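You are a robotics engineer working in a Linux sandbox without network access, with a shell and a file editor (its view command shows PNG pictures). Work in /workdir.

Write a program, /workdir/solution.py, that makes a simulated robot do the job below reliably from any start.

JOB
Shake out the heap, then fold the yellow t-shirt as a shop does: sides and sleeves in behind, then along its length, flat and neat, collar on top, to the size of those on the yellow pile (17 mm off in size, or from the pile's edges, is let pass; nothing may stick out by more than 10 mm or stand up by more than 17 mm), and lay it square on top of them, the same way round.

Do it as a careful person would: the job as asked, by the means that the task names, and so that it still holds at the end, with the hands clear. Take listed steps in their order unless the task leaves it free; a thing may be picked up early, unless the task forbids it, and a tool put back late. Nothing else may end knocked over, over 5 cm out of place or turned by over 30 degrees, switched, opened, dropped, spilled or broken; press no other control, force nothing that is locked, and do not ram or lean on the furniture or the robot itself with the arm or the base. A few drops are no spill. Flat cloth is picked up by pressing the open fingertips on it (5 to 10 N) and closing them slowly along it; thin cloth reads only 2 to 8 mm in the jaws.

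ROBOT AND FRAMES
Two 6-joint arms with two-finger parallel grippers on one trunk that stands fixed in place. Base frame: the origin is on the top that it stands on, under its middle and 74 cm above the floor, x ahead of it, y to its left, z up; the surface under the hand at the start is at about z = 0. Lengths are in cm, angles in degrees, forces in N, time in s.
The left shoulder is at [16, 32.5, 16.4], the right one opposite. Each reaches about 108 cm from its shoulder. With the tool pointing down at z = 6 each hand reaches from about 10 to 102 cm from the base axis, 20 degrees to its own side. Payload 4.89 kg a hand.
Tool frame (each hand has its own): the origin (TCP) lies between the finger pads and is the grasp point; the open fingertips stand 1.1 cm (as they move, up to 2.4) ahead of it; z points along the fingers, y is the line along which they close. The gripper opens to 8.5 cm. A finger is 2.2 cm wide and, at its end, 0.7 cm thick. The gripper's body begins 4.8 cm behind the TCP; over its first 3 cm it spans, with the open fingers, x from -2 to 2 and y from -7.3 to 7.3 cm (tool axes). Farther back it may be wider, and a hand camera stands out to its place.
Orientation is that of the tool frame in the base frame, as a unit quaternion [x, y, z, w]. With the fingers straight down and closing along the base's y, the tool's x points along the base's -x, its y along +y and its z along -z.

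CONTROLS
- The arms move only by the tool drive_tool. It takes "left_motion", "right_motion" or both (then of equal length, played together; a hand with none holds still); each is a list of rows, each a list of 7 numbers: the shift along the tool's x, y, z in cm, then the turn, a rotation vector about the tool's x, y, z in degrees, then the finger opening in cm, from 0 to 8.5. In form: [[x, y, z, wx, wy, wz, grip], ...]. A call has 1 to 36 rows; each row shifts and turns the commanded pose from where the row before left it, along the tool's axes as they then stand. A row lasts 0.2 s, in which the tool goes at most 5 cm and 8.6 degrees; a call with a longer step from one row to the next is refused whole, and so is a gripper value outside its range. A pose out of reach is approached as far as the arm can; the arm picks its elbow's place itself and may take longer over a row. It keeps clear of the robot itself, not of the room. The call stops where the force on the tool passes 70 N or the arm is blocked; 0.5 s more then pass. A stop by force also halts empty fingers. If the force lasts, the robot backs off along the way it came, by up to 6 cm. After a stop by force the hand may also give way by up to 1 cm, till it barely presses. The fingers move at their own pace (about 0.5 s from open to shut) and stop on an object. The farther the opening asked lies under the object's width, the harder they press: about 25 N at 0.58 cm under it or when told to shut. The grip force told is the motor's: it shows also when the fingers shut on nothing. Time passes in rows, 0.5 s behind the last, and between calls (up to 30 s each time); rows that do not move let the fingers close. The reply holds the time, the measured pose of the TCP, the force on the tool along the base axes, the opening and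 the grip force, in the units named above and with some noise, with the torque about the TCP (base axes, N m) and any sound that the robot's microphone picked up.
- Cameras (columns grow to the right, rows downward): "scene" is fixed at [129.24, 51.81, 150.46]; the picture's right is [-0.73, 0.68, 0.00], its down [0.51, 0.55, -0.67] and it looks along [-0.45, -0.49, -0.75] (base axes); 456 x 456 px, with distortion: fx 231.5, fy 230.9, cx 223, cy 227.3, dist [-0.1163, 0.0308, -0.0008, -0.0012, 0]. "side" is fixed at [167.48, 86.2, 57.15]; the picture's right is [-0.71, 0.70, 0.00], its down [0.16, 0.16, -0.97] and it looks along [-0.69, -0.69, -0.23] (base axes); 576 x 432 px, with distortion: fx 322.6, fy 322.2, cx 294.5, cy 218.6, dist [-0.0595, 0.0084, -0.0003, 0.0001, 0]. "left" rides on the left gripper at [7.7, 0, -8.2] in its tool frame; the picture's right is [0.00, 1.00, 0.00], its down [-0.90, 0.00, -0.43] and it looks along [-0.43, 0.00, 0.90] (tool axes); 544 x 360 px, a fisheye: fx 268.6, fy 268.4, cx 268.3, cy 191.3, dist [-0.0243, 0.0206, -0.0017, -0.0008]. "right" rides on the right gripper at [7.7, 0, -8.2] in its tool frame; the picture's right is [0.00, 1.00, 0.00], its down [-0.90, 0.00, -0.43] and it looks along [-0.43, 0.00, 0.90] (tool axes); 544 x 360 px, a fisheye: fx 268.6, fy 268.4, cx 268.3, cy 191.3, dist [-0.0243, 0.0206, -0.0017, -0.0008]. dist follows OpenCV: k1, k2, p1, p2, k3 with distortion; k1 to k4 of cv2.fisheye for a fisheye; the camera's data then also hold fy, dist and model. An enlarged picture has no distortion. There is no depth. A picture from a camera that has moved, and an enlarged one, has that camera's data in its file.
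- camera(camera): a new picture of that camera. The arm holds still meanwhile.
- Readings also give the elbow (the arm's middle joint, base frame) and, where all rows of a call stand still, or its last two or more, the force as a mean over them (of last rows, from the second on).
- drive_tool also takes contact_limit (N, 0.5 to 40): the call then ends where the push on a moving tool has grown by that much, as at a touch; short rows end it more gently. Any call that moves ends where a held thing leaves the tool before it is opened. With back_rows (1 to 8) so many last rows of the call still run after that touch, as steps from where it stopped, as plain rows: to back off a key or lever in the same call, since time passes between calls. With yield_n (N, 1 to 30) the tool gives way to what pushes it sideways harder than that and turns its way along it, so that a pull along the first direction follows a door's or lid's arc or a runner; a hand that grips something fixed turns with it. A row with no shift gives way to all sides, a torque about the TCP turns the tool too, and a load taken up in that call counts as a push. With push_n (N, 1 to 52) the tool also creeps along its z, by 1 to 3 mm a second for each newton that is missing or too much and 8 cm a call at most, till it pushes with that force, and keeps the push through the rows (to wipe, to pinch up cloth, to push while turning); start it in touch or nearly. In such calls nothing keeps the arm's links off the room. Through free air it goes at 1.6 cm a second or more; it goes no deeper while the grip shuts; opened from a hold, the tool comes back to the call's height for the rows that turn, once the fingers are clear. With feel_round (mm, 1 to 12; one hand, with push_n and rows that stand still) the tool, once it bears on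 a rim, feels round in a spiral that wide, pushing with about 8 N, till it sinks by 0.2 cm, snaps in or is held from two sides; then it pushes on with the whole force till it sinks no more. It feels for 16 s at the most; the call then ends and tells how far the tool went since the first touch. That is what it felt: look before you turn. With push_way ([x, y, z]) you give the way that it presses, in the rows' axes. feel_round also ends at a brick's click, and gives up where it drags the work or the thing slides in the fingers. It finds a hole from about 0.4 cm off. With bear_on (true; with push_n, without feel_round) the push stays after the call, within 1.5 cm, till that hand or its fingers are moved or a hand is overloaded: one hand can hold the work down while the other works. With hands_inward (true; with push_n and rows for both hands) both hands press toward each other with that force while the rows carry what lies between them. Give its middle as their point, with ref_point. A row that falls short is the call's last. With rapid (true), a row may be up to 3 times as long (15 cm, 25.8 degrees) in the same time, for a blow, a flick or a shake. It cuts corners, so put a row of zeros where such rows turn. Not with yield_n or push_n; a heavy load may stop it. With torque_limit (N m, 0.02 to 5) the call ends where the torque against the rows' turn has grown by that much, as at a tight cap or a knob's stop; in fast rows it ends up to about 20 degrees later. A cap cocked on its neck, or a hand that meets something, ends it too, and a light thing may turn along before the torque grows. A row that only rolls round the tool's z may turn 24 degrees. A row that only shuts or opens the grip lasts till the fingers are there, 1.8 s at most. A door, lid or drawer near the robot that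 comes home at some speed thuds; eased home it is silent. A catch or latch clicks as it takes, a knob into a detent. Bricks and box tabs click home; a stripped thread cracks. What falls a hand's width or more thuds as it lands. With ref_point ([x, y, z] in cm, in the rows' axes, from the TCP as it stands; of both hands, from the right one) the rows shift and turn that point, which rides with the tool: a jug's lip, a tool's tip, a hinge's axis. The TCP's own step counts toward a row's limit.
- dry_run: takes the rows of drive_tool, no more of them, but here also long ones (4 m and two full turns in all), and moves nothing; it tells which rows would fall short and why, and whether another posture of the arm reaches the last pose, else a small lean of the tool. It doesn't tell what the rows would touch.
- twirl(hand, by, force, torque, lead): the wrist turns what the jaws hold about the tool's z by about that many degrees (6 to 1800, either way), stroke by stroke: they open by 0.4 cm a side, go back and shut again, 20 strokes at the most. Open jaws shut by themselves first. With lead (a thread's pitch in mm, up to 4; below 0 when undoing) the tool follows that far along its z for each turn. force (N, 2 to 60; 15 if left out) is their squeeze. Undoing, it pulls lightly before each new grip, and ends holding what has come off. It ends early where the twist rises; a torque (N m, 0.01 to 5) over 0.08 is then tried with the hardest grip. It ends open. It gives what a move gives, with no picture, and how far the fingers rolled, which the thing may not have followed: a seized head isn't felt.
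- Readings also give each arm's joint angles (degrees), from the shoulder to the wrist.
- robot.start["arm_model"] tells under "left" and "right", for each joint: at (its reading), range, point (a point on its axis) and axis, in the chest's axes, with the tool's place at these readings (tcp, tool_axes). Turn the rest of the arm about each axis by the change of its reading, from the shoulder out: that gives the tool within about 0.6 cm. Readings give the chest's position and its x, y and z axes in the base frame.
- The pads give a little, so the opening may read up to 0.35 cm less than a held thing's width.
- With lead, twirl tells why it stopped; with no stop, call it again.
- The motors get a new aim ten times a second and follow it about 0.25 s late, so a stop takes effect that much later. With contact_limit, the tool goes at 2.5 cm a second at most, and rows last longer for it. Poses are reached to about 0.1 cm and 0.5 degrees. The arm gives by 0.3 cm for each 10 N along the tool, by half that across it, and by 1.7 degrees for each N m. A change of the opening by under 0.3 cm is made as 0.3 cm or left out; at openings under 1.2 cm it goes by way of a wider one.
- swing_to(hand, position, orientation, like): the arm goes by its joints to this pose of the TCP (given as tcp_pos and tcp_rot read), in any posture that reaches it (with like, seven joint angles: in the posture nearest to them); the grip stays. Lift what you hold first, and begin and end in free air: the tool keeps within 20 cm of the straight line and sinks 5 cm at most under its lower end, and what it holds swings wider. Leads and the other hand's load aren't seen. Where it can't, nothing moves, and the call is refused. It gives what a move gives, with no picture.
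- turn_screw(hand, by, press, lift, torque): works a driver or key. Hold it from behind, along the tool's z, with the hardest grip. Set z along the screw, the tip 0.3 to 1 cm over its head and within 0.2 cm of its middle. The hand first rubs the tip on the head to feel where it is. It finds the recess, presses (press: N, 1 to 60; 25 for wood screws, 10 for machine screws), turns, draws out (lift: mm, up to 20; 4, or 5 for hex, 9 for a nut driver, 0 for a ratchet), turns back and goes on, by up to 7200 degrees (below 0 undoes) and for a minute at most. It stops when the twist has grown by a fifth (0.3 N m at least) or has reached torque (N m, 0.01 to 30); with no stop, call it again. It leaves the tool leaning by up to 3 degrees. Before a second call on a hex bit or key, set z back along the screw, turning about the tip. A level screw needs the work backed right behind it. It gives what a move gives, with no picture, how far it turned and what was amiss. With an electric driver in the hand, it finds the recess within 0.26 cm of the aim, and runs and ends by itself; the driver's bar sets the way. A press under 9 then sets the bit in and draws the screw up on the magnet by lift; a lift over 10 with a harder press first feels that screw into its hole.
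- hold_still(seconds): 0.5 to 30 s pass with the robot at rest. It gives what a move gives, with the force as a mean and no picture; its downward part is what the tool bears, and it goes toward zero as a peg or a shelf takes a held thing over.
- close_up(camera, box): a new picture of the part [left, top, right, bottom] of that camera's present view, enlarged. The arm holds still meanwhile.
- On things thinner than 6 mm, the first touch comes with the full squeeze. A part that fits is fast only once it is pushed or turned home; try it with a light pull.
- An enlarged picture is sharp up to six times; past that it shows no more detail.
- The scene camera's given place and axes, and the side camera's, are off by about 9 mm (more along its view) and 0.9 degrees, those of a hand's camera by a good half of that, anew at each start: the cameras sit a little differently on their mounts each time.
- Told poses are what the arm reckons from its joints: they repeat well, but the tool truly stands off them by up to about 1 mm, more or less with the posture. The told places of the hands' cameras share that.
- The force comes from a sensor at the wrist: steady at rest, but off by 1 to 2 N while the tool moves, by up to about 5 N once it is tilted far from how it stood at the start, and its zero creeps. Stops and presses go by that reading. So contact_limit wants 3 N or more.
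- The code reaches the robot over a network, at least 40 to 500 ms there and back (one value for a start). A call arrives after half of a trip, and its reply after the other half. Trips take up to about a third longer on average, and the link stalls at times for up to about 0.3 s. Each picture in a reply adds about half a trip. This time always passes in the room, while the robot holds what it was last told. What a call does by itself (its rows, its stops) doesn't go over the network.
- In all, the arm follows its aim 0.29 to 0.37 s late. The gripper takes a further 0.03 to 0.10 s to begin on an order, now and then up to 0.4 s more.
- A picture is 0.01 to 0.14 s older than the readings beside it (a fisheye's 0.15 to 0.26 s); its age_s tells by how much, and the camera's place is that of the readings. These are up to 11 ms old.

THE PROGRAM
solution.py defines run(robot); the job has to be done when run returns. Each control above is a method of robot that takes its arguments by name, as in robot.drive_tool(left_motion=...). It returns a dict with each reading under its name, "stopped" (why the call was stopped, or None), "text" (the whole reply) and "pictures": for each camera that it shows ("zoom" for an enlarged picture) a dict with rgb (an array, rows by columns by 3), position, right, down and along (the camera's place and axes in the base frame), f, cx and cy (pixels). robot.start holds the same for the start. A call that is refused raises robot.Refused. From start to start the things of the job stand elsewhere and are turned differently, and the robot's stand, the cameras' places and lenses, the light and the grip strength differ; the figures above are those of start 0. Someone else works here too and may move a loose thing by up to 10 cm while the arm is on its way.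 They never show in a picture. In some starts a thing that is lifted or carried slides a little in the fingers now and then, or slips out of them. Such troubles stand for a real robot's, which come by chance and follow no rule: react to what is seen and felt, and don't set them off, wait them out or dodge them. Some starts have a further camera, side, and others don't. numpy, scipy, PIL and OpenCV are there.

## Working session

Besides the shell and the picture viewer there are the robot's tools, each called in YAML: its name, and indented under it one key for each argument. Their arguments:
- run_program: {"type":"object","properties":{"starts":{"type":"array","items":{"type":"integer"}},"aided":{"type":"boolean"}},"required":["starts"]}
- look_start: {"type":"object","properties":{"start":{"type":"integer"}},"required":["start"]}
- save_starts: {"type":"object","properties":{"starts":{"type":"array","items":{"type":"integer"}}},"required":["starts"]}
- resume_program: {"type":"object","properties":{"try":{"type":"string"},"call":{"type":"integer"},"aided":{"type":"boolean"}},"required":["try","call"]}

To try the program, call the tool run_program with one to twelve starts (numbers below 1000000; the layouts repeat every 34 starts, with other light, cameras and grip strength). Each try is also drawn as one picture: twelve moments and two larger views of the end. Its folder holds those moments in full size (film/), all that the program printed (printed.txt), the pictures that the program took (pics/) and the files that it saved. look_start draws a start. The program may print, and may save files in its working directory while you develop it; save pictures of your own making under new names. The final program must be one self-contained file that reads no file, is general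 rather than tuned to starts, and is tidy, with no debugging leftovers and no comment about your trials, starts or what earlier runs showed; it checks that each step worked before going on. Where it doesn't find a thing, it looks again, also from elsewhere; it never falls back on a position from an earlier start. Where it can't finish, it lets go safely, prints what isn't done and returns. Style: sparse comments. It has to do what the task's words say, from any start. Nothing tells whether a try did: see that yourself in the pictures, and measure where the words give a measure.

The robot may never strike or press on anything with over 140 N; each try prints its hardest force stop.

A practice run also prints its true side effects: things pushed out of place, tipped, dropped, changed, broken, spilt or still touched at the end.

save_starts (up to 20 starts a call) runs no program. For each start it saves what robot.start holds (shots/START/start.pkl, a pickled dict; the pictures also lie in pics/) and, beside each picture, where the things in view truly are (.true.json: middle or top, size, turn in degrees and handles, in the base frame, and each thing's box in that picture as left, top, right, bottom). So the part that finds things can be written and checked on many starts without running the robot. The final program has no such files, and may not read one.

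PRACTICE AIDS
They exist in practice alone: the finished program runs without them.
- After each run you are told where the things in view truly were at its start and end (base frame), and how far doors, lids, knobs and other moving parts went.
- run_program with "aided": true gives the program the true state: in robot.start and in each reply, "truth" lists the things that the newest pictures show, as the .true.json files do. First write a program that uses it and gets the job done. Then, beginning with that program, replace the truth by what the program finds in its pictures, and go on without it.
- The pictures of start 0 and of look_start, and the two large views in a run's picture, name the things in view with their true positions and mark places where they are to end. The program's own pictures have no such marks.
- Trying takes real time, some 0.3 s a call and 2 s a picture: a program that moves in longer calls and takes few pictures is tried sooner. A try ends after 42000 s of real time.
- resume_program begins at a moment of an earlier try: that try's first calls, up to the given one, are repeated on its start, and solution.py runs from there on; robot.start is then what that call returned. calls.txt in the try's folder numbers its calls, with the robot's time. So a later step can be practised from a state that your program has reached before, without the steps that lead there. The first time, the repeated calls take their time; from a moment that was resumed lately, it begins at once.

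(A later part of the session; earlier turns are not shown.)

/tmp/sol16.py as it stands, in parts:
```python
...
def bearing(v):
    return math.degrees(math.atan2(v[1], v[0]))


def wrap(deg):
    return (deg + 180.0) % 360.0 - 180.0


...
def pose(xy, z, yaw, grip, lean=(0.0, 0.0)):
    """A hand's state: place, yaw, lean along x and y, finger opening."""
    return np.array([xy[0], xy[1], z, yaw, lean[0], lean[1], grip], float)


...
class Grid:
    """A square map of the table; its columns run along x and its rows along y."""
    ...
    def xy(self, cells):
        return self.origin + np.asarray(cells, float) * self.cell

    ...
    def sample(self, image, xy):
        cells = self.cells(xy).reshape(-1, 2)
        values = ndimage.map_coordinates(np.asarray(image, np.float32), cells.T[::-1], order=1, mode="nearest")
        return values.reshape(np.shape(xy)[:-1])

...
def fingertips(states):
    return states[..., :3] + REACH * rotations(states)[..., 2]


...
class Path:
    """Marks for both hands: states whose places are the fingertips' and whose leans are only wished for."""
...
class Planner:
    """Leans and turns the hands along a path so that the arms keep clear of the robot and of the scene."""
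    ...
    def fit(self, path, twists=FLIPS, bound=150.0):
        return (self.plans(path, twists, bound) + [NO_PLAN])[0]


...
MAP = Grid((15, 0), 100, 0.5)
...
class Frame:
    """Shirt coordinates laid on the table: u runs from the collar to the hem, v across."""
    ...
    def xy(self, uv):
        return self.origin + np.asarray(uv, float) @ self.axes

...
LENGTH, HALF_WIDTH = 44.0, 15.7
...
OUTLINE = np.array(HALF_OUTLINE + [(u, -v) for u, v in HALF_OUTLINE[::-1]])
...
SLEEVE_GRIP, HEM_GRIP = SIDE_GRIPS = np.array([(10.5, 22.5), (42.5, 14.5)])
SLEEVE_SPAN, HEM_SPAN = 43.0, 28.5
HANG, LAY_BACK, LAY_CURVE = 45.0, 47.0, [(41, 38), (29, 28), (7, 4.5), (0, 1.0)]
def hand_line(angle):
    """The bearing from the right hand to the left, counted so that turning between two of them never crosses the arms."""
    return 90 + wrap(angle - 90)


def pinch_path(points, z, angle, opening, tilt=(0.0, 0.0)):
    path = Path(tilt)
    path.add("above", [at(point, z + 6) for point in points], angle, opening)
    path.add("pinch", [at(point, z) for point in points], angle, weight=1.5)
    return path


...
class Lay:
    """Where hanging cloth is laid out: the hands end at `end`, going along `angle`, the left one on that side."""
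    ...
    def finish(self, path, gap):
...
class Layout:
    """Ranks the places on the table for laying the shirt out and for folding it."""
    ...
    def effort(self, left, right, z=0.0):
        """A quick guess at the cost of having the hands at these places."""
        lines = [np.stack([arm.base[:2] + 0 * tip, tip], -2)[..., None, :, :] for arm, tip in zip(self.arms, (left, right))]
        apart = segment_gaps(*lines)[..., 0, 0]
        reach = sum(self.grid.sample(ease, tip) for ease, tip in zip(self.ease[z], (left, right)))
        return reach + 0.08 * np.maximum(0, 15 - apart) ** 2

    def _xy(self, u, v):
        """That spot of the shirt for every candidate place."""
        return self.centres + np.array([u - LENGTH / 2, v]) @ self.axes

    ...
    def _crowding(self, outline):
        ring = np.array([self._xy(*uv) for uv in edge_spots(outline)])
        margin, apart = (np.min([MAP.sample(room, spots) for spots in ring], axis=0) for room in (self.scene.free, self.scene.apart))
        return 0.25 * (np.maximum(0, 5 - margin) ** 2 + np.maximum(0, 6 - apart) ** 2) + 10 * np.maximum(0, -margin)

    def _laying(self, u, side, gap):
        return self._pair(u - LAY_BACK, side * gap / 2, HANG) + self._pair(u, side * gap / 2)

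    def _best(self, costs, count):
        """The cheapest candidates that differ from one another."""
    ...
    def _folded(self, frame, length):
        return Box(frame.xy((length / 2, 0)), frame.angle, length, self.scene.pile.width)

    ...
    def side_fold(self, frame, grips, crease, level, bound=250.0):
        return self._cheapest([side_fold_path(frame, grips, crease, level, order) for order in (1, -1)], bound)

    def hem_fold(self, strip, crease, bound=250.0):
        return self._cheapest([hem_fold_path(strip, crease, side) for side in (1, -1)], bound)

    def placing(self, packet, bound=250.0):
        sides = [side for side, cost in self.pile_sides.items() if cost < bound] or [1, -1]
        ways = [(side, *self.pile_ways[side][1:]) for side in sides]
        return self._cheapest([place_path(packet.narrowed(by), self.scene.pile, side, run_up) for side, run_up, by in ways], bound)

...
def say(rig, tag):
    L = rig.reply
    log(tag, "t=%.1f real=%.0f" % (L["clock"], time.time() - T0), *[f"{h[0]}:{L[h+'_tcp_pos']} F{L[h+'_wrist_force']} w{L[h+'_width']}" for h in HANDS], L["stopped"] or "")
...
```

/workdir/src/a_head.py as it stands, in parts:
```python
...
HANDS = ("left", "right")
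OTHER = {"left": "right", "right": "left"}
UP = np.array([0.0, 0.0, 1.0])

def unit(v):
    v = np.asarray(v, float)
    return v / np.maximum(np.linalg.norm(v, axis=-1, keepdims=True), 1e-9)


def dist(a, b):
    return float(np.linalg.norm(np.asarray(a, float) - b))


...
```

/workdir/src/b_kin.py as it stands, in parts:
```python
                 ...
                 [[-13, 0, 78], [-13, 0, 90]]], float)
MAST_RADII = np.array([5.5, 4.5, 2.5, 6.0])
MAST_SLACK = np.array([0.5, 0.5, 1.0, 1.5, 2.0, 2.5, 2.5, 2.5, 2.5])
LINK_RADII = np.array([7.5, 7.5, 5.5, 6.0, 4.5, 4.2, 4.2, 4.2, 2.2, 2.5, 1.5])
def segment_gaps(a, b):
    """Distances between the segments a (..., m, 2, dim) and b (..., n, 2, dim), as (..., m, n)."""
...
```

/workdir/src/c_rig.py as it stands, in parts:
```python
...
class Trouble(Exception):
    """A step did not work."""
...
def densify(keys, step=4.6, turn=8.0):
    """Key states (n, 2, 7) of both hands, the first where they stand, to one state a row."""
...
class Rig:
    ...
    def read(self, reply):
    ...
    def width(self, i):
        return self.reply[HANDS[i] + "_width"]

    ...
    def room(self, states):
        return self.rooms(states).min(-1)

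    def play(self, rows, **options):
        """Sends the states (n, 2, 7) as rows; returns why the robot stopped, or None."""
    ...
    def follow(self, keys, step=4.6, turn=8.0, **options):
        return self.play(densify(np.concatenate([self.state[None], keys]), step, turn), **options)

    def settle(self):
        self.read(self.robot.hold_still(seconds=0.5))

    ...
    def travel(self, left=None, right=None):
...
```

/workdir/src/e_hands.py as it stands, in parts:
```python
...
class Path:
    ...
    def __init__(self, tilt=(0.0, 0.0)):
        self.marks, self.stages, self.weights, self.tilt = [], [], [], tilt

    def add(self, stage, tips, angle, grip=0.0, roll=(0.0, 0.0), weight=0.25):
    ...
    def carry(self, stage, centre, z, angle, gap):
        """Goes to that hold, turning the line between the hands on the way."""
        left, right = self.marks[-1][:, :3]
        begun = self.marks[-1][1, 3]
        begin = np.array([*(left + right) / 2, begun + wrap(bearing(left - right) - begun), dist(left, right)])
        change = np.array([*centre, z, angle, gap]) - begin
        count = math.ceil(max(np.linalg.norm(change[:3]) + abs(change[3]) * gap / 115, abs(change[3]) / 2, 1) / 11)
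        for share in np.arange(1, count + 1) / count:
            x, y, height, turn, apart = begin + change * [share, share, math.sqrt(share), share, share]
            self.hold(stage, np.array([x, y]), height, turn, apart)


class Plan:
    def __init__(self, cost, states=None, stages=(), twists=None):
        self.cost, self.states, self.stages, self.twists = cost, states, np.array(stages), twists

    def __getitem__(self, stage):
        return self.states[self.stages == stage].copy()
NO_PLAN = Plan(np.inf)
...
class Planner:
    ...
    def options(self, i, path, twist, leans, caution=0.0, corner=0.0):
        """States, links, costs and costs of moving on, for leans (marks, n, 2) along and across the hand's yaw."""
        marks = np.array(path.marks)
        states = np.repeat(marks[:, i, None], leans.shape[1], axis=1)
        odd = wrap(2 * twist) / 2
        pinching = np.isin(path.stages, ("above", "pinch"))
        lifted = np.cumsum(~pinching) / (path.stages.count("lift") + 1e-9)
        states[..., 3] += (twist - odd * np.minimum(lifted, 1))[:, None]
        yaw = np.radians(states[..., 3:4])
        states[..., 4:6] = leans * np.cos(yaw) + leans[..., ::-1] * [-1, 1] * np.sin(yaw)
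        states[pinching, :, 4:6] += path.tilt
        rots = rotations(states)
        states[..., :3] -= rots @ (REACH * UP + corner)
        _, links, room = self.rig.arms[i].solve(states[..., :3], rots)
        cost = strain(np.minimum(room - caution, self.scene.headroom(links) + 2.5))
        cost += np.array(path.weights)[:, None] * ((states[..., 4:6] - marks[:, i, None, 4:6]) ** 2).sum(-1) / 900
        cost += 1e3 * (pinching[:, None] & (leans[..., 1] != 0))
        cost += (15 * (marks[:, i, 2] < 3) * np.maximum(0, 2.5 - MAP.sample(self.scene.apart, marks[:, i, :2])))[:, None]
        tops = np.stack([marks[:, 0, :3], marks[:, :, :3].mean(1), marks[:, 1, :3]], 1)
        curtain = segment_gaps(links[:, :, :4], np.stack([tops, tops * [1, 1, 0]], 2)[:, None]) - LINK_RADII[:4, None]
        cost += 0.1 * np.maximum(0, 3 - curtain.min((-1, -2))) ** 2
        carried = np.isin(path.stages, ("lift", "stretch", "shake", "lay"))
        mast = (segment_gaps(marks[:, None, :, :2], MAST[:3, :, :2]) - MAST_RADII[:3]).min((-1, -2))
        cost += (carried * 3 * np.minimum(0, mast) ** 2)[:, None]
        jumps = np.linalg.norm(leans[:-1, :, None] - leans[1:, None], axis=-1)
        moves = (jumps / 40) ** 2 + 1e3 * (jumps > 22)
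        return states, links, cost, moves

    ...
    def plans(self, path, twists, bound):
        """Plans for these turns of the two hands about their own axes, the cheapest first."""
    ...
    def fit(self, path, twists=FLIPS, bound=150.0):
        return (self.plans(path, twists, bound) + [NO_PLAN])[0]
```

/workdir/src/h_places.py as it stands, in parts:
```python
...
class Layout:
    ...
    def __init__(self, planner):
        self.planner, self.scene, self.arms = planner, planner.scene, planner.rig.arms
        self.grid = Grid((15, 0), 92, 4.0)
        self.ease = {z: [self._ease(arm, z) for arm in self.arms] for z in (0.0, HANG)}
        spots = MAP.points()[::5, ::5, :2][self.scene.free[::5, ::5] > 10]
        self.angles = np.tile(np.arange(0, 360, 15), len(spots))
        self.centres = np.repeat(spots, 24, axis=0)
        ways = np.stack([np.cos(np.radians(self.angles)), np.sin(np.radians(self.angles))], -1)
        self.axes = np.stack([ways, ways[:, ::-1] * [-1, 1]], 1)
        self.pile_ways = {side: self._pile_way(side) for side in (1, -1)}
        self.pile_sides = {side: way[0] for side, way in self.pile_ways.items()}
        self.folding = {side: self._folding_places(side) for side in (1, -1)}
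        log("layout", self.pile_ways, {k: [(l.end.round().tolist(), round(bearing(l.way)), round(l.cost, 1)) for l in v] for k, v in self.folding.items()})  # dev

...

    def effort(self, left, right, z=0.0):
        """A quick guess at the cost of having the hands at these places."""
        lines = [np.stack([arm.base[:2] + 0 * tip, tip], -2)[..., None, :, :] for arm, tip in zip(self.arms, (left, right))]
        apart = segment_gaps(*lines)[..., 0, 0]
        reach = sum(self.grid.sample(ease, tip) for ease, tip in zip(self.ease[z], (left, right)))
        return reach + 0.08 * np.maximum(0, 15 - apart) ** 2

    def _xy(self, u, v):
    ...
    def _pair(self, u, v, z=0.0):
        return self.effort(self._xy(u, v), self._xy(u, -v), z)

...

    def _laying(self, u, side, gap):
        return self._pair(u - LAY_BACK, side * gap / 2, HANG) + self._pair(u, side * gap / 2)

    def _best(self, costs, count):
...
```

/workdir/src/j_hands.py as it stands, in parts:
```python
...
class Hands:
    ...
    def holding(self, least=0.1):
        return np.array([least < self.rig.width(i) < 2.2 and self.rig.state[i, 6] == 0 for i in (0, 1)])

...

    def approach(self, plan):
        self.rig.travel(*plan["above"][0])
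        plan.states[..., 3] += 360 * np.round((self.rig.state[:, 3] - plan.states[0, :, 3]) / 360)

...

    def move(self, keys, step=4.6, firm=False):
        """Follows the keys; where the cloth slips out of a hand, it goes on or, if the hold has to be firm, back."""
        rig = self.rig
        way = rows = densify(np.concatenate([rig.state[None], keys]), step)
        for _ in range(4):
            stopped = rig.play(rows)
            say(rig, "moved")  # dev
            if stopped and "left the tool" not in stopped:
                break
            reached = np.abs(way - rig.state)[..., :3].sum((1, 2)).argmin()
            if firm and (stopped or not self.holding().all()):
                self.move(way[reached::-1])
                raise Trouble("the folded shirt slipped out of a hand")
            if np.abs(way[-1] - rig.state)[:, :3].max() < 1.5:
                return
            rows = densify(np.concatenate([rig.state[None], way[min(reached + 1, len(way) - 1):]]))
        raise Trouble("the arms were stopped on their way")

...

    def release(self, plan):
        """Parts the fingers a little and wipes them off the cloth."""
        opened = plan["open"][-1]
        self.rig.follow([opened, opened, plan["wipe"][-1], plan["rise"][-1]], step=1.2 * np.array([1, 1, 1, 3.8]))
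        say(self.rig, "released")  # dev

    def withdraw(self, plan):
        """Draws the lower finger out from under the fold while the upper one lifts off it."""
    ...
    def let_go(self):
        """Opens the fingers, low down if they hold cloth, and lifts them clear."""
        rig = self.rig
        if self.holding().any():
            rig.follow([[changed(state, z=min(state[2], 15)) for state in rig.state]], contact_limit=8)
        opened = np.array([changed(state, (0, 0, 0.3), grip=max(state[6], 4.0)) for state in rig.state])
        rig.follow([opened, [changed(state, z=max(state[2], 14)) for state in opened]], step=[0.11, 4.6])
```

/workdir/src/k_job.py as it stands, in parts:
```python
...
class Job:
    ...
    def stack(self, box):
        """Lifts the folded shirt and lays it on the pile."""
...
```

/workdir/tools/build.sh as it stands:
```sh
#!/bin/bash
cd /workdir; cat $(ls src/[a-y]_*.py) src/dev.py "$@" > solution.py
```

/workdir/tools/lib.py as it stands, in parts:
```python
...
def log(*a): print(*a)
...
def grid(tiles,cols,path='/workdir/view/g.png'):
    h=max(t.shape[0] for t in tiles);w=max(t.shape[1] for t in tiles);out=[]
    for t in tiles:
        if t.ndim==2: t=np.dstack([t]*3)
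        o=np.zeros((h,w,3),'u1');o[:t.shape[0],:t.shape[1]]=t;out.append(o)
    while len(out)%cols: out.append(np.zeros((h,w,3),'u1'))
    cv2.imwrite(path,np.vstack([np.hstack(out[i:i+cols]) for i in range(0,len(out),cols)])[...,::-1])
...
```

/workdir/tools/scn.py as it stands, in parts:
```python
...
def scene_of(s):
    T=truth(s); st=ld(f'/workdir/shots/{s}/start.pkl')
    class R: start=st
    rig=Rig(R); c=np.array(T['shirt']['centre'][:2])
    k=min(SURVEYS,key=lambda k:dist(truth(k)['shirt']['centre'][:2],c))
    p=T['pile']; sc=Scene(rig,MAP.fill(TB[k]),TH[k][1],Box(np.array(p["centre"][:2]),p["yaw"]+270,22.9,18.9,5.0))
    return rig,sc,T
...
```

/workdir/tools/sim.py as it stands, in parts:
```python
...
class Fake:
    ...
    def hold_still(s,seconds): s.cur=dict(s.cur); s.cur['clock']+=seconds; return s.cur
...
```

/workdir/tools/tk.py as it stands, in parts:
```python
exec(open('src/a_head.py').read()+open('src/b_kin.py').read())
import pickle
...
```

View /workdir/view/g.png

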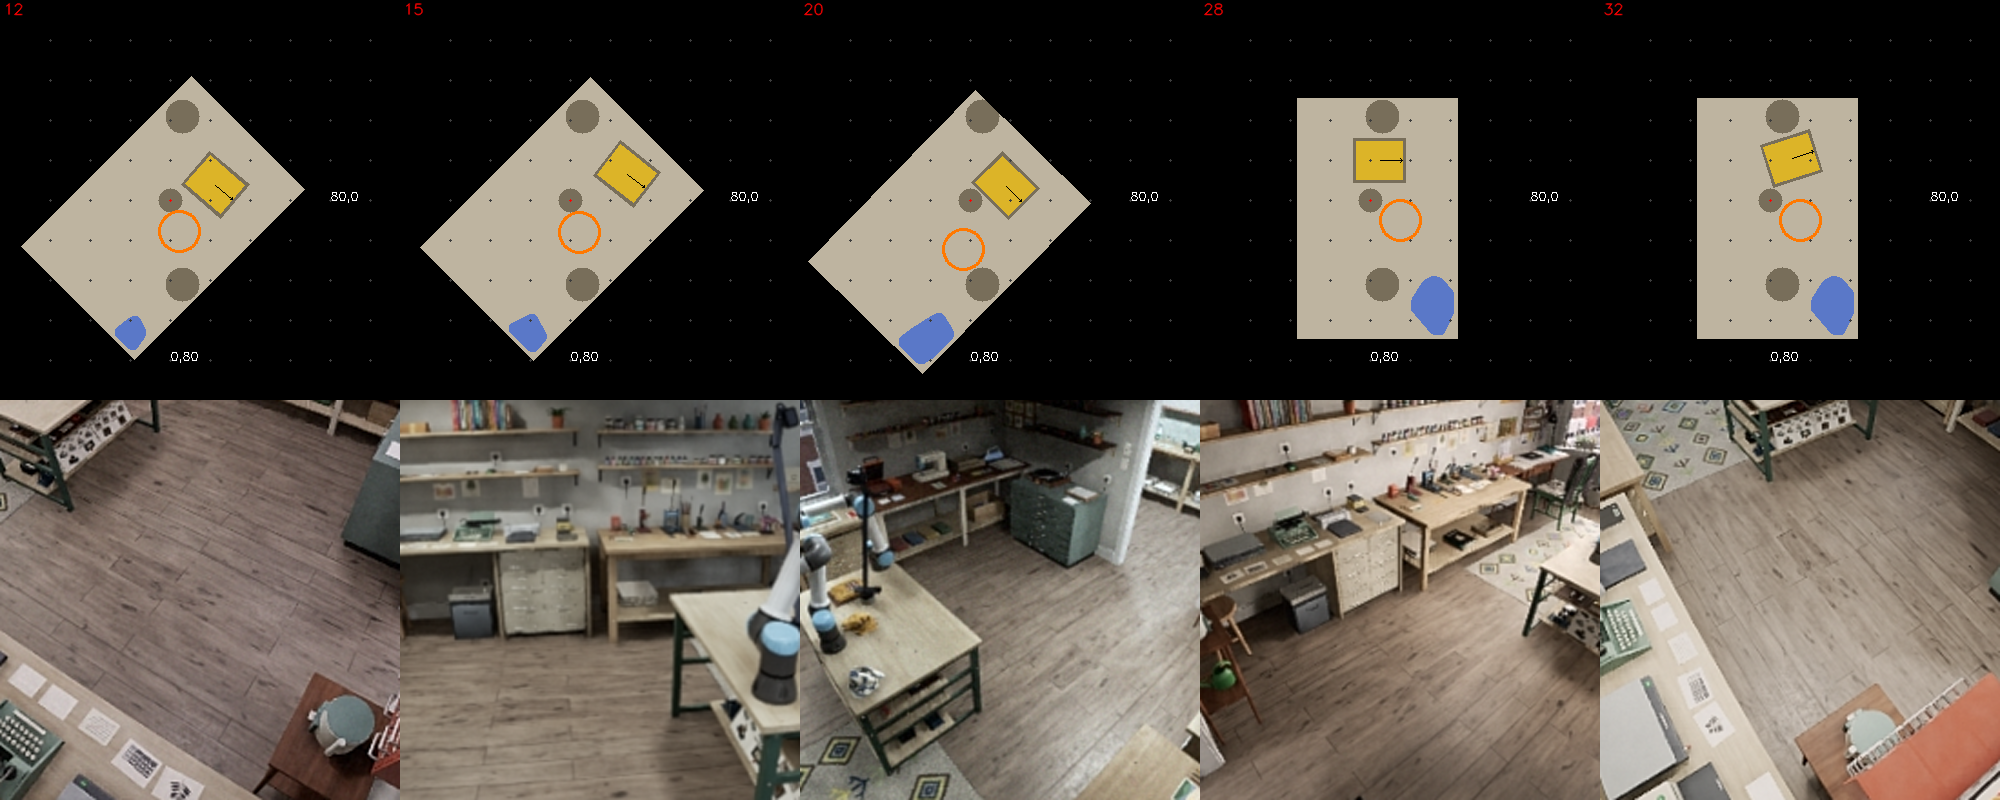

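```bash
cd /workdir; export OMP_NUM_THREADS=1; python3 - <<'E'
import re
def sub(f,a,b):
    t=open(f).read(); assert t.count(a)==1,(f,a,t.count(a)); open(f,'w').write(t.replace(a,b))
sub('src/a_head.py','OTHER = {"left": "right", "right": "left"}\n','')
j='src/j_hands.py'
sub(j,'''    def approach(self, plan):
        self.rig.travel(*plan["above"][0])
''','''    def approach(self, plan):
        self.rig.travel(*plan.states[0])
''')
t=open(j).read(); a=t.index('    def move(self'); b=t.index('    def release(self')
t=t[:a]+'''    def check_hold(self):
        if not self.holding().all():
            raise Trouble("the shirt slipped out of a hand")

    def move(self, keys, step=4.6, firm=False):
        """Follows the keys; where the cloth slips out of a hand, it goes on unless the hold has to be firm."""
        rig = self.rig
        way = rows = densify(np.concatenate([rig.state[None], keys]), step)
        for _ in range(4):
            stopped = rig.play(rows)
            say(rig, "moved")  # dev
            if firm:
                self.check_hold()
            if stopped and "left the tool" not in stopped:
                break
            if np.abs(way[-1] - rig.state)[:, :3].max() < 1.5:
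                return
            reached = np.abs(way - rig.state)[..., :3].sum((1, 2)).argmin()
            rows = densify(np.concatenate([rig.state[None], way[min(reached + 1, len(way) - 1):]]))
        raise Trouble("the arms were stopped on their way")

    def amend(self, plan, stage, change):
        """Changes the plan from that stage on by as much of the change as the arms have room for."""
        later = plan.states[np.flatnonzero(plan.stages == stage)[0]:]
        later += max([share for share in (0.25, 0.5, 0.75, 1) if self.rig.room(later + share * change).min() > 2.5], default=0) * change

    def stretch(self, plan, most):
        """Moves the hands apart till the cloth is taut, and fits the rest of the plan to that."""
        rig, planned = self.rig, plan["stretch"][-1]
        left, right = fingertips(planned)
        apart = np.array([[1], [-1]]) * np.r_[unit(left - right), 0, 0, 0, 0] / 2
        widest = max([extra for extra in np.linspace(0, most, 7) if rig.room(planned + extra * apart) > 2.8], default=0)
        rig.follow([planned + widest * apart], contact_limit=4)
        say(rig, "stretched")  # dev
        self.check_hold()
        log("gap", round(dist(*fingertips(rig.state)) - 0.9, 1))  # dev
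        self.amend(plan, "shake", (dist(*fingertips(rig.state)) - 0.9 - dist(left, right)) * apart)

    def shake(self, plan):
        down, up = plan["shake"]
        self.move([up], firm=True)
        self.rig.follow([down, down, up, up, down, down, up], step=14, turn=24, rapid=True)
        say(self.rig, "shaken")  # dev
        self.check_hold()

    def lay_out(self, plan, stretch, shake):
        """Lifts the pinched cloth, draws it taut and lays it out."""
        self.move(plan["lift"], firm=True)
        self.stretch(plan, stretch)
        if shake:
            self.shake(plan)
        self.move(np.concatenate([plan["shake"][-1:], plan["lay"]]), step=3, firm=True)
        self.release(plan)

    def lay_on_pile(self, plan, way):
        """Lays the folded shirt down once it hangs still; a thicker bite has taken up more of its length."""
        bite = np.clip((self.rig.width(0) + self.rig.width(1)) / 2 - 0.78, -0.1, 0.25)
        self.amend(plan, "lay", np.r_[-5 * bite * way, np.zeros(5)])
        self.move(plan["lift"], step=3.2, firm=True)
        self.rig.settle(1.5)
        self.check_hold()
        self.move(plan["lay"], step=3.2)
        self.withdraw(plan)

'''+t[b:]
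open(j,'w').write(t)
sub(j,'z=min(state[2], 15))','z=min(state[2], 10))')
sub('src/c_rig.py','''    def settle(self):
        self.read(self.robot.hold_still(seconds=0.5))''','''    def settle(self, seconds=0.5):
        self.read(self.robot.hold_still(seconds=seconds))''')
E
grep -n "OTHER" src/*.py tools/*.py; cat > /tmp/cd4.py <<'E'
exec(open('/workdir/tools/scn.py').read())
Layout._folding_places=lambda s,side:[]
for s in map(int,sys.argv[1:]):
    rig,sc,T=scene_of(s); t=time.time(); self=L=Layout(Planner(rig,sc))
    crease, crowding = self.scene.pile.width / 2, self._crowding(OUTLINE - [[2, 0]] * (OUTLINE[:, :1] < 5))
    base = crowding.copy()
    for flap in (1, -1):
        spots = [[self._xy(u, flap * across) for u, across in (grip, (grip[0], 2 * crease - grip[1]))] for grip in (SLEEVE_GRIP, HEM_GRIP)]
        base += np.minimum(*(sum(self.effort(*pair) for pair in zip(*spots[::order])) for order in (1, -1)))
    for side in (1,-1):
      costs=base+self._laying(HEM_GRIP[0], side, HEM_SPAN)
      for k in self._best(costs/1.5,7):
        F=Frame(L._xy(0,0)[k],L.angles[k])
        lay=L.planner.fit(Lay(F.xy((HEM_GRIP[0]-1.3,0)),F.angle,side).finish(Path(),HEM_SPAN),bound=200).cost
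        print(s,side,L.centres[k],L.angles[k],'quick %.0f crowd %.0f lay %.0f'%(costs[k],crowding[k],lay),end=' ')
        if lay<300:
            print('again %.0f'%L.planner.fit(pinch_path(F.xy(HEM_GRIP * [[1, side], [1, -side]]), 0.0, hand_line(F.angle+90*side), 2.7)).cost,'sides',*[round(L.side_fold(F,SIDE_GRIPS*[1,f],f*9.45,1.5,200).cost,0) for f in (1,-1)],'hem',*['%.0f'%L.hem_fold(L._folded(Frame(F.xy((d,0)),F.angle),LENGTH),22.9).cost for d in (-6,0,6)],'place %.0f'%L.placing(L._folded(F,22)).cost,end='')
        print(flush=True)
E
tools/build.sh; cat tools/lib.py | head -30; (python3 /tmp/cd4.py 12 20 15 > /tmp/cd4a.txt & python3 /tmp/cd4.py 28 32 > /tmp/cd4b.txt; wait); cat /tmp/cd4a.txt /tmp/cd4b.txt | cut -c1-200
```

```text
import glob,pickle,re,sys,os,json,time
for _f in sorted(glob.glob('/workdir/src/[a-y]_*.py')): exec(compile(open(_f).read(),_f,'exec'))
def ld(f): return pickle.load(open(f,'rb'))
def log(*a): print(*a)
def keep(*a): pass
np.set_printoptions(linewidth=200,suppress=True,precision=2)
def grid(tiles,cols,path='/workdir/view/g.png'):
    h=max(t.shape[0] for t in tiles);w=max(t.shape[1] for t in tiles);out=[]
    for t in tiles:
        if t.ndim==2: t=np.dstack([t]*3)
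        o=np.zeros((h,w,3),'u1');o[:t.shape[0],:t.shape[1]]=t;out.append(o)
    while len(out)%cols: out.append(np.zeros((h,w,3),'u1'))
    cv2.imwrite(path,np.vstack([np.hstack(out[i:i+cols]) for i in range(0,len(out),cols)])[...,::-1])
def label(t,s,y=14,c=(255,0,0)):
    t=np.ascontiguousarray(t); cv2.putText(t,str(s),(3,y),0,0.5,c,1,cv2.LINE_AA); return t
class Stub:
    def __init__(s,state): s.state=state; s.arms=ARMS
ARMS=[Arm(ld('/workdir/shots/2/start.pkl'),h) for h in HANDS]
def mkview(d,errors=None):
    i=HANDS.index(d['cam']); v=View(d['pic'],i); v.hide(*blockers(ARMS,d['state'],i))
    if errors is not None: v.remount(errors[i])
    return v
SURVEYS=[0,1,2,9,12,15,17,18,20,27,28,32]
def survey(s): 
    D=[dict(ld(f),cam='left' if 'left' in f else 'right') for f in sorted(glob.glob(f'/workdir/runs/006_start{s}/k*t[0-3].pkl'))]
    return [mkview(d) for d in D],{t['name']+str(t['centre'][2]>3 and 'folded' in t['name']):t for d in D for t in d['truth']}
def draw(S,V,z=0.3,half=32,px=320):
    g=Grid(S.centre,half,2*half/px); im=V.flat(g,z)[0].copy()
    for c,ar in S.reds: cv2.circle(im,tuple(int(x) for x in g.cells(c)),int((ar/3.14)**.5/g.cell),(0,0,255),1)
    cv2.polylines(im,[g.cells(S.rim).round().astype('i4')],True,(0,130,0)); return g,im
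layout {1: (np.float64(2.319156013613667), 6.0, 0.0), -1: (np.float64(3.4995792396362306), 6.0, 0.0)} {1: [], -1: []}
12 1 [-30.   17.5] 45 quick 7 crowd 0 lay inf 
12 1 [-25.   12.5] 45 quick 8 crowd 1 lay inf 
12 1 [-35.   22.5] 45 quick 9 crowd 0 lay inf 
12 1 [-32.5  20. ] 15 quick 12 crowd 0 lay inf 
12 1 [-30.   22.5] 330 quick 15 crowd 0 lay 8 again 2 sides 9.0 20.0 hem 14 12 inf place inf
12 1 [-27.5  25. ] 30 quick 15 crowd 0 lay inf 
12 1 [-32.5  15. ] 75 quick 15 crowd 5 lay inf 
12 -1 [-32.5  20. ] 225 quick 3 crowd 0 lay inf 
12 -1 [-25.  15.] 240 quick 4 crowd 1 lay inf 
12 -1 [-32.5  27.5] 210 quick 5 crowd 0 lay inf 
12 -1 [-30.   17.5] 135 quick 7 crowd 1 lay inf 
12 -1 [-40.   22.5] 225 quick 8 crowd 4 lay inf 
12 -1 [-30.  20.] 195 quick 8 crowd 2 lay inf 
12 -1 [-25.   22.5] 225 quick 10 crowd 2 lay inf 
layout {1: (np.float64(7.117284040560032), 6.0, 0.0), -1: (np.float64(5.96193460359157), 6.0, 0.0)} {1: [], -1: []}
20 1 [-30.   17.5] 45 quick 7 crowd 1 lay inf 
20 1 [-25.   12.5] 45 quick 8 crowd 1 lay inf 
20 1 [-35.   22.5] 45 quick 10 crowd 1 lay inf 
20 1 [-32.5  20. ] 15 quick 12 crowd 0 lay inf 
20 1 [-40.   27.5] 45 quick 14 crowd 1 lay inf 
20 1 [-27.5  25. ] 30 quick 15 crowd 0 lay inf 
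20 1 [-30.   22.5] 330 quick 15 crowd 0 lay 8 again 2 sides 9.0 20.0 hem 14 12 inf place inf
20 -1 [-32.5  20. ] 225 quick 3 crowd 0 lay inf 
20 -1 [-25.  15.] 240 quick 4 crowd 1 lay inf 
20 -1 [-37.5  25. ] 225 quick 5 crowd 0 lay inf 
20 -1 [-30.   27.5] 210 quick 6 crowd 0 lay inf 
20 -1 [-30.   17.5] 135 quick 7 crowd 1 lay inf 
20 -1 [-30.  20.] 195 quick 8 crowd 2 lay inf 
20 -1 [-25.   22.5] 225 quick 10 crowd 2 lay inf 
layout {1: (np.float64(1.9662203338564377), 6.0, 0.0), -1: (np.float64(1.6968985117885582), 6.0, 0.0)} {1: [], -1: []}
15 1 [-30.   17.5] 45 quick 7 crowd 0 lay inf 
15 1 [-25.   12.5] 45 quick 8 crowd 1 lay inf 
15 1 [-35.   22.5] 45 quick 9 crowd 0 lay inf 
15 1 [-32.5  20. ] 15 quick 12 crowd 0 lay inf 
15 1 [-27.5  25. ] 30 quick 15 crowd 0 lay inf 
15 1 [-30.   22.5] 330 quick 15 crowd 0 lay 8 again 2 sides 9.0 20.0 hem 14 12 inf place inf
15 1 [-32.5  15. ] 75 quick 15 crowd 5 lay inf 
15 -1 [-32.5  20. ] 225 quick 3 crowd 0 lay inf 
15 -1 [-25.  15.] 240 quick 4 crowd 1 lay inf 
15 -1 [-32.5  27.5] 210 quick 5 crowd 0 lay inf 
15 -1 [-40.   22.5] 225 quick 7 crowd 3 lay inf 
15 -1 [-30.   17.5] 135 quick 7 crowd 1 lay inf 
15 -1 [-30.  20.] 195 quick 8 crowd 2 lay inf 
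15 -1 [-25.   22.5] 225 quick 10 crowd 2 lay inf 
layout {1: (np.float64(10.479603565989088), 6.0, 0.0), -1: (np.float64(14.076786817048376), 6.0, 0.0)} {1: [], -1: []}
28 1 [20.  12.5] 300 quick 32 crowd 27 lay 140 again 40 sides 5.0 60.0 hem inf 15 7 place 18
28 1 [-17.5  10. ] 255 quick 48 crowd 40 lay inf 
28 1 [20.  12.5] 270 quick 49 crowd 27 lay inf 
28 1 [ 5.  17.5] 15 quick 54 crowd 24 lay inf 
28 1 [17.5  5. ] 330 quick 58 crowd 40 lay inf 
28 1 [-2.5 20. ] 0 quick 63 crowd 47 lay inf 
28 1 [25.  17.5] 285 quick 63 crowd 46 lay 69 again 2 sides 6.0 10.0 hem inf inf 19 place 21
28 -1 [20.  12.5] 300 quick 37 crowd 27 lay 123 again 40 sides 5.0 60.0 hem inf 15 7 place 18
28 -1 [-2.5 17.5] 150 quick 38 crowd 24 lay inf 
28 -1 [20.  12.5] 270 quick 45 crowd 27 lay inf 
28 -1 [-17.5  10. ] 255 quick 45 crowd 40 lay inf 
28 -1 [10.  17.5] 165 quick 51 crowd 35 lay inf 
28 -1 [25.  17.5] 285 quick 59 crowd 46 lay 58 again 2 sides 6.0 10.0 hem inf inf 19 place 21
28 -1 [-10.  15.] 135 quick 61 crowd 14 lay inf 
layout {1: (np.float64(7.012419134403197), 6.0, 0.0), -1: (np.float64(23.6741060349052), 6.0, 0.0)} {1: [], -1: []}
32 1 [22.5 15. ] 285 quick 44 crowd 33 lay 69 again 15 sides 5.0 22.0 hem inf inf 55 place 13
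32 1 [-17.5  10. ] 255 quick 48 crowd 40 lay inf 
32 1 [ 5.  17.5] 15 quick 56 crowd 26 lay inf 
32 1 [15.   7.5] 330 quick 62 crowd 34 lay inf 
32 1 [-2.5 20. ] 0 quick 63 crowd 47 lay inf 
32 1 [-7.5 15. ] 345 quick 65 crowd 48 lay inf 
32 1 [17.5 22.5] 45 quick 69 crowd 61 lay inf 
32 -1 [-2.5 17.5] 150 quick 36 crowd 22 lay inf 
32 -1 [22.5 15. ] 285 quick 45 crowd 33 lay 55 again 15 sides 5.0 22.0 hem inf inf 55 place 13
32 -1 [-17.5  10. ] 255 quick 45 crowd 40 lay inf 
32 -1 [10.  17.5] 165 quick 51 crowd 35 lay inf 
32 -1 [-12.5  12.5] 180 quick 52 crowd 34 lay inf 
32 -1 [-10.  15.] 135 quick 61 crowd 14 lay inf 
32 -1 [-12.5  15. ] 240 quick 62 crowd 54 lay inf 
```

```bash
cd /workdir; export OMP_NUM_THREADS=1; cp -r src old/src016b; python3 - <<'E'
def sub(f,a,b):
    t=open(f).read(); assert t.count(a)==1,(f,a,t.count(a)); open(f,'w').write(t.replace(a,b))
e='src/e_hands.py'
sub(e,'''        self.marks, self.stages, self.weights, self.tilt = [], [], [], tilt
''','''        self.marks, self.stages, self.weights, self.tilt, self.parked = [], [], [], tilt, {}
''')
sub(e,'''        begun = self.marks[-1][1, 3]
        begin = np.array([*(left + right) / 2, begun + wrap(bearing(left - right) - begun), dist(left, right)])
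''','''        begin = np.array([*(left + right) / 2, self.marks[-1][1, 3], dist(left, right)])
''')
sub(e,'''        self.cost, self.states, self.stages, self.twists = cost, states, np.array(stages), twists
''','''        self.cost, self.states, self.stages, self.twists = cost, states, np.array(stages), twists
        self.used = np.array([True, True])
''')
sub(e,'''        states = np.repeat(marks[:, i, None], leans.shape[1], axis=1)
''','''        own = np.broadcast_to(path.parked.get(i, marks[:, i]), (len(marks), 7))
        states = np.repeat(own[:, None], leans.shape[1], axis=1)
''')
sub(e,"((states[..., 4:6] - marks[:, i, None, 4:6]) ** 2)","((states[..., 4:6] - own[:, None, 4:6]) ** 2)")
sub(e,"(15 * (marks[:, i, 2] < 3) * np.maximum(0, 2.5 - MAP.sample(self.scene.apart, marks[:, i, :2])))","(15 * (own[:, 2] < 3) * np.maximum(0, 2.5 - MAP.sample(self.scene.apart, own[:, :2])))")
sub(e,'''        return (self.plans(path, twists, bound) + [NO_PLAN])[0]
''','''        return (self.plans(path, twists, bound) + [NO_PLAN])[0]

    def alone(self, path, i, step=180, bound=150.0):
        """A plan in which that hand follows the path, in any of its turns by that step, while the other one is parked."""
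        path.parked = {1 - i: pose(self.rig.arms[1 - i].base[:2] + [36, 0], 28, 0, 8.5)}
        plan = self.fit(path, [(twist, 0)[::1 - 2 * i] for twist in range(0, 360, step)], bound)
        if plan is not NO_PLAN:
            plan.used[1 - i] = False
        return plan
''')
h='src/h_places.py'
sub(h,'''    def effort(self, left, right, z=0.0):
        """A quick guess at the cost of having the hands at these places."""
        lines = [np.stack([arm.base[:2] + 0 * tip, tip], -2)[..., None, :, :] for arm, tip in zip(self.arms, (left, right))]
        apart = segment_gaps(*lines)[..., 0, 0]
        reach = sum(self.grid.sample(ease, tip) for ease, tip in zip(self.ease[z], (left, right)))
        return reach + 0.08 * np.maximum(0, 15 - apart) ** 2
''','''    def effort(self, left, right, z=0.0, behind=False):
        """A quick guess at the cost of having the hands at these places, with the cloth before or behind the mast."""
        ring = np.stack([self.arms[0].base[:2] + 0 * left, left, right, self.arms[1].base[:2] + 0 * right], -2)
        apart = segment_gaps(ring[..., None, :2, :], ring[..., None, 2:, :])[..., 0, 0]
        round_mast = wrap(np.diff(np.degrees(np.arctan2(ring[..., 1], ring[..., 0] - MAST_X)))).sum(-1) > 0
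        reach = sum(self.grid.sample(ease, tip) for ease, tip in zip(self.ease[z], (left, right)))
        return reach + 0.08 * np.maximum(0, 15 - apart) ** 2 + 200 * (round_mast != behind)
''')
sub(h,"self._xy(u, v), self._xy(u, -v), z)","self._xy(u, v), self._xy(u, -v), z, self.behind)")
sub(h,'''    def _laying(self, u, side, gap):
        return self._pair(u - LAY_BACK, side * gap / 2, HANG) + self._pair(u, side * gap / 2)
''','''    def _sweep(self, u, gap):
        """The cost of the mast being in the way of cloth that is laid out toward u."""
        middle = self._xy(u - LAY_BACK / 2, 0)
        beyond = [(np.abs(np.einsum("kij,kj->ki", self.axes, (x, 0) - middle)) - [LAY_BACK / 2, gap / 2]).max(-1) for x in (0, MAST_X)]
        return 3 * np.maximum(0, 2.5 - np.minimum(*beyond)) ** 2

    def _laying(self, u, side, gap):
        return self._pair(u - LAY_BACK, side * gap / 2, HANG) + self._pair(u, side * gap / 2) + self._sweep(u, gap)
''')
sub('src/b_kin.py','MAST_RADII = np.array([5.5, 4.5, 2.5, 6.0])\n','MAST_RADII, MAST_X = np.array([5.5, 4.5, 2.5, 6.0]), -8.0\n')
sub(h,"        self.grid = Grid((15, 0), 92, 4.0)\n","        self.grid, self.behind = Grid((15, 0), 92, 4.0), False\n")
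E
cat > /tmp/cd5.py <<'E'
exec(open('/workdir/tools/scn.py').read())
Layout._folding_places=lambda s,side:[]
s=int(sys.argv[1]); mode=sys.argv[2]
rig,sc,T=scene_of(s); t=time.time(); self=L=Layout(Planner(rig,sc)); L.behind=s in(12,15,20)
if mode=='hem':
    crease, crowding = self.scene.pile.width / 2, self._crowding(OUTLINE - [[2, 0]] * (OUTLINE[:, :1] < 5))
    base = crowding.copy()
    for flap in (1, -1):
        spots = [[self._xy(u, flap * across) for u, across in (grip, (grip[0], 2 * crease - grip[1]))] for grip in (SLEEVE_GRIP, HEM_GRIP)]
        base += np.minimum(*(sum(self.effort(*pair,0.0,L.behind) for pair in zip(*spots[::order])) for order in (1, -1)))
    for side in (1,-1):
      costs=base+self._laying(HEM_GRIP[0], side, HEM_SPAN)
      for k in self._best(costs/1.5,14):
        F=Frame(L._xy(0,0)[k],L.angles[k])
        lay=L.planner.fit(Lay(F.xy((HEM_GRIP[0]-1.3,0)),F.angle,side).finish(Path(),HEM_SPAN),bound=200).cost
        print(s,side,L.centres[k],L.angles[k],'quick %.0f crowd %.0f lay %.0f'%(costs[k],crowding[k],lay),end=' ')
        if lay<300:
            print('again',*['%.0f'%L.planner.fit(pinch_path(F.xy(HEM_GRIP * [[1, q], [1, -q]]), 0.0, hand_line(F.angle+90*q), 2.7)).cost for q in (side,-side)],'sides',*[round(L.side_fold(F,SIDE_GRIPS*[1,f],f*9.45,1.5,200).cost,0) for f in (1,-1)],'hem',*['%.0f'%L.hem_fold(L._folded(Frame(F.xy((d,0)),F.angle),LENGTH),22.9).cost for d in (0,)],end='')
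        print(flush=True)
else:
    gap,length=43,32
    outline = np.array([(LENGTH - length, 17), (LENGTH - 8, 17), (LENGTH, gap / 2 + 2)])
    crowding = self._crowding(np.concatenate([outline, outline[::-1] * [1, -1]]))
    grips = {side: self._pair(LENGTH - length + 4, -side * 14) for side in (1, -1)}
    for side in (1,-1):
      costs=crowding+self._laying(LENGTH, side, gap)+np.minimum(*grips.values())
      for k in self._best(costs/1.5,14):
        lay=L.planner.fit(Lay(self._xy(LENGTH, 0)[k], self.angles[k], side).finish(Path(),gap),bound=200).cost
        print(s,'tips',side,L.centres[k],L.angles[k],'quick %.0f crowd %.0f lay %.0f'%(costs[k],crowding[k],lay),'grips %.0f %.0f'%(grips[1][k],grips[-1][k]),flush=True)
E
(for m in hem tips; do python3 /tmp/cd5.py 12 $m; done > /tmp/cd4a.txt 2>&1 & for m in hem tips; do python3 /tmp/cd5.py 32 $m; done > /tmp/cd4b.txt 2>&1; wait); cat /tmp/cd4a.txt /tmp/cd4b.txt | cut -c1-200
```

```text
layout {1: (np.float64(2.319156013613667), 6.0, 0.0), -1: (np.float64(3.4995792396362306), 6.0, 0.0)} {1: [], -1: []}
12 1 [-35.   17.5] 15 quick 18 crowd 5 lay 99 again inf inf sides inf 12.0 hem inf
12 1 [-25.  15.] 240 quick 22 crowd 1 lay inf 
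12 1 [-40.   22.5] 30 quick 32 crowd 23 lay inf 
12 1 [-35.  15.] 225 quick 35 crowd 5 lay inf 
12 1 [-32.5  25. ] 0 quick 46 crowd 1 lay inf 
12 1 [-37.5  15. ] 75 quick 55 crowd 42 lay inf 
12 1 [-35.   12.5] 300 quick 57 crowd 9 lay inf 
12 1 [-42.5  22.5] 60 quick 66 crowd 33 lay inf 
12 1 [-30.  10.] 240 quick 67 crowd 46 lay 28 again 5 0 sides inf 1.0 hem inf
12 1 [-40.   22.5] 345 quick 72 crowd 39 lay 7 again 2 inf sides 15.0 72.0 hem 11
12 1 [-22.5   7.5] 255 quick 76 crowd 25 lay inf 
12 1 [-40.   22.5] 210 quick 77 crowd 19 lay inf 
12 1 [-30.  15.] 330 quick 79 crowd 10 lay 12 again 1 inf sides 16.0 14.0 hem 4
12 1 [-40.  15.] 45 quick 81 crowd 75 lay inf 
12 -1 [-35.   17.5] 150 quick 21 crowd 1 lay 114 again 2 inf sides 16.0 41.0 hem 2
12 -1 [-35.  20.] 90 quick 22 crowd 5 lay 9 again inf inf sides 5.0 inf hem inf
12 -1 [-32.5  25. ] 165 quick 31 crowd 3 lay inf 
12 -1 [-42.5  22.5] 135 quick 40 crowd 26 lay 6 again inf inf sides 14.0 inf hem inf
12 -1 [-32.5  15. ] 285 quick 45 crowd 11 lay inf 
12 -1 [-27.5   7.5] 75 quick 45 crowd 20 lay 29 again inf 0 sides 2.0 2.0 hem inf
12 -1 [-32.5  12.5] 75 quick 47 crowd 19 lay 13 again inf 0 sides 2.0 3.0 hem inf
12 -1 [-35.  10.] 150 quick 48 crowd 30 lay 191 again 0 9 sides 9.0 inf hem 7
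12 -1 [-37.5  20. ] 180 quick 49 crowd 37 lay inf 
12 -1 [-27.5   7.5] 285 quick 62 crowd 36 lay inf 
12 -1 [-42.5  15. ] 150 quick 67 crowd 55 lay 1 again inf inf sides 10.0 inf hem inf
12 -1 [-47.5  22.5] 225 quick 72 crowd 65 lay inf 
12 -1 [-42.5  22.5] 60 quick 79 crowd 33 lay inf 
12 -1 [-27.5  10. ] 45 quick 86 crowd 6 lay inf 
layout {1: (np.float64(2.319156013613667), 6.0, 0.0), -1: (np.float64(3.4995792396362306), 6.0, 0.0)} {1: [], -1: []}
12 tips 1 [-30.   12.5] 345 quick 5 crowd 0 lay 44 grips 35 0
12 tips 1 [-37.5  17.5] 0 quick 6 crowd 1 lay 30 grips 19 0
12 tips 1 [-30.   17.5] 315 quick 6 crowd 0 lay 19 grips 62 0
12 tips 1 [-42.5  20. ] 30 quick 6 crowd 0 lay inf grips 19 0
12 tips 1 [-45.   12.5] 45 quick 7 crowd 1 lay inf grips 19 0
12 tips 1 [-37.5  17.5] 330 quick 7 crowd 1 lay 7 grips 41 0
12 tips 1 [-42.5  22.5] 0 quick 9 crowd 1 lay 7 grips 20 0
12 tips 1 [-35.  25.] 0 quick 12 crowd 0 lay inf grips 42 1
12 tips 1 [-22.5  20. ] 315 quick 14 crowd 6 lay 44 grips 220 2
12 tips 1 [-50.  20.] 30 quick 14 crowd 5 lay 18 grips 20 0
12 tips 1 [-35.    7.5] 15 quick 14 crowd 7 lay 46 grips 19 0
12 tips 1 [-30.   37.5] 345 quick 16 crowd 2 lay 41 grips 118 2
12 tips 1 [-35.   32.5] 0 quick 16 crowd 3 lay 154 grips 95 2
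12 tips 1 [-17.5  25. ] 315 quick 19 crowd 2 lay inf grips 265 4
12 tips -1 [-32.5  17.5] 120 quick 2 crowd 0 lay 116 grips 0 12
12 tips -1 [-27.5  22.5] 135 quick 4 crowd 0 lay 117 grips 2 219
12 tips -1 [-20.  25.] 120 quick 6 crowd 0 lay inf grips 3 208
12 tips -1 [-37.5  22.5] 135 quick 7 crowd 2 lay 8 grips 0 38
12 tips -1 [-32.5  27.5] 135 quick 8 crowd 0 lay 11 grips 2 230
12 tips -1 [-32.5  10. ] 75 quick 10 crowd 1 lay 44 grips 1 1
12 tips -1 [-40.  15.] 120 quick 16 crowd 7 lay 83 grips 0 16
12 tips -1 [-27.5  22.5] 105 quick 17 crowd 1 lay 125 grips 1 204
12 tips -1 [-30.   22.5] 165 quick 17 crowd 7 lay 130 grips 2 62
12 tips -1 [-30.  35.] 135 quick 20 crowd 11 lay inf grips 2 297
12 tips -1 [-32.5  17.5] 90 quick 22 crowd 3 lay 27 grips 0 3
12 tips -1 [-22.5  27.5] 150 quick 24 crowd 2 lay 145 grips 5 227
12 tips -1 [-20.   32.5] 120 quick 27 crowd 10 lay inf grips 9 217
12 tips -1 [-22.5  35. ] 150 quick 30 crowd 9 lay 50 grips 7 318
layout {1: (np.float64(7.012419134403197), 6.0, 0.0), -1: (np.float64(23.6741060349052), 6.0, 0.0)} {1: [], -1: []}
32 1 [22.5 15. ] 285 quick 44 crowd 33 lay 69 again 15 15 sides 5.0 22.0 hem inf
32 1 [17.5 22.5] 45 quick 71 crowd 61 lay inf 
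32 1 [17.5 15. ] 315 quick 73 crowd 54 lay 48 again 2 3 sides inf 14.0 hem inf
32 1 [22.5 17.5] 210 quick 85 crowd 46 lay 44 again inf 4 sides 49.0 inf hem inf
32 1 [10.  17.5] 165 quick 88 crowd 35 lay inf 
32 1 [15.  12.5] 270 quick 88 crowd 61 lay inf 
32 1 [27.5 15. ] 75 quick 88 crowd 74 lay 15 again inf inf sides inf 7.0 hem 224
32 1 [25.  17.5] 0 quick 89 crowd 66 lay 43 again 0 inf sides inf 8.0 hem 17
32 1 [20.  12.5] 120 quick 92 crowd 63 lay 4 again 41 inf sides 74.0 inf hem inf
32 1 [22.5 12.5] 150 quick 92 crowd 50 lay inf 
32 1 [20.   7.5] 255 quick 96 crowd 74 lay inf 
32 1 [27.5 10. ] 285 quick 96 crowd 91 lay 196 again 61 62 sides 3.0 109.0 hem 29
32 1 [22.5 10. ] 60 quick 97 crowd 71 lay 123 again 120 98 sides inf 9.0 hem inf
32 1 [22.5 17.5] 45 quick 106 crowd 100 lay inf 
32 -1 [22.5 15. ] 285 quick 45 crowd 33 lay 55 again 15 15 sides 5.0 22.0 hem inf
32 -1 [22.5 17.5] 210 quick 63 crowd 46 lay 5 again 4 inf sides 49.0 inf hem inf
32 -1 [12.5 20. ] 180 quick 68 crowd 40 lay inf 
32 -1 [22.5 15. ] 75 quick 76 crowd 34 lay inf 
32 -1 [20.   7.5] 255 quick 87 crowd 74 lay inf 
32 -1 [20.  12.5] 120 quick 88 crowd 63 lay inf 
32 -1 [17.5 22.5] 45 quick 89 crowd 61 lay inf 
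32 -1 [15.  12.5] 270 quick 89 crowd 61 lay inf 
32 -1 [17.5 15. ] 315 quick 90 crowd 54 lay 30 again 3 2 sides inf 14.0 hem inf
32 -1 [27.5 10. ] 285 quick 98 crowd 91 lay 179 again 62 61 sides 3.0 109.0 hem 29
32 -1 [15.  12.5] 165 quick 105 crowd 76 lay inf 
32 -1 [17.5  7.5] 330 quick 113 crowd 37 lay inf 
32 -1 [27.5 20. ] 75 quick 118 crowd 89 lay inf 
32 -1 [22.5  5. ] 105 quick 120 crowd 114 lay 45 again inf 3 sides 103.0 8.0 hem inf
layout {1: (np.float64(7.012419134403197), 6.0, 0.0), -1: (np.float64(23.6741060349052), 6.0, 0.0)} {1: [], -1: []}
32 tips 1 [22.5 12.5] 105 quick 13 crowd 7 lay inf grips 3 4
32 tips 1 [25.  5.] 105 quick 21 crowd 18 lay 112 grips 1 1
32 tips 1 [20.  12.5] 135 quick 33 crowd 13 lay inf grips 1 4
32 tips 1 [25. 15.] 225 quick 44 crowd 19 lay inf grips 2 18
32 tips 1 [25.   7.5] 135 quick 46 crowd 20 lay inf grips 0 5
32 tips 1 [27.5 17.5] 150 quick 50 crowd 25 lay inf grips 0 14
32 tips 1 [15. 25.] 135 quick 57 crowd 43 lay inf grips 2 1
32 tips 1 [15.  22.5] 300 quick 57 crowd 51 lay inf grips 1 2
32 tips 1 [20. 20.] 135 quick 57 crowd 44 lay inf grips 1 2
32 tips 1 [22.5 12.5] 270 quick 62 crowd 46 lay inf grips 1 0
32 tips 1 [25.  12.5] 0 quick 71 crowd 50 lay inf grips 18 1
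32 tips 1 [27.5  7.5] 255 quick 74 crowd 56 lay inf grips 1 1
32 tips 1 [22.5 22.5] 0 quick 76 crowd 37 lay inf grips 19 21
32 tips 1 [20. 20.] 225 quick 77 crowd 14 lay inf grips 21 19
32 tips -1 [22.5 12.5] 105 quick 10 crowd 7 lay inf grips 3 4
32 tips -1 [25. 20.] 210 quick 20 crowd 15 lay inf grips 2 18
32 tips -1 [25.  5.] 105 quick 21 crowd 18 lay 137 grips 1 1
32 tips -1 [20.  12.5] 135 quick 23 crowd 13 lay inf grips 1 4
32 tips -1 [25.  12.5] 225 quick 26 crowd 23 lay inf grips 1 16
32 tips -1 [22.5 20. ] 240 quick 30 crowd 17 lay inf grips 9 11
32 tips -1 [25.   7.5] 135 quick 31 crowd 20 lay inf grips 0 5
32 tips -1 [27.5 17.5] 150 quick 32 crowd 25 lay inf grips 0 14
32 tips -1 [12.5 22.5] 255 quick 34 crowd 25 lay 59 grips 17 3
32 tips -1 [-5. 25.] 270 quick 40 crowd 29 lay 46 grips 2 232
32 tips -1 [ 5.  22.5] 270 quick 46 crowd 27 lay 177 grips 1 2
32 tips -1 [15. 25.] 135 quick 48 crowd 43 lay 52 grips 2 1
32 tips -1 [20. 20.] 135 quick 50 crowd 44 lay inf grips 1 2
32 tips -1 [25.  27.5] 225 quick 50 crowd 41 lay inf grips 4 19
```

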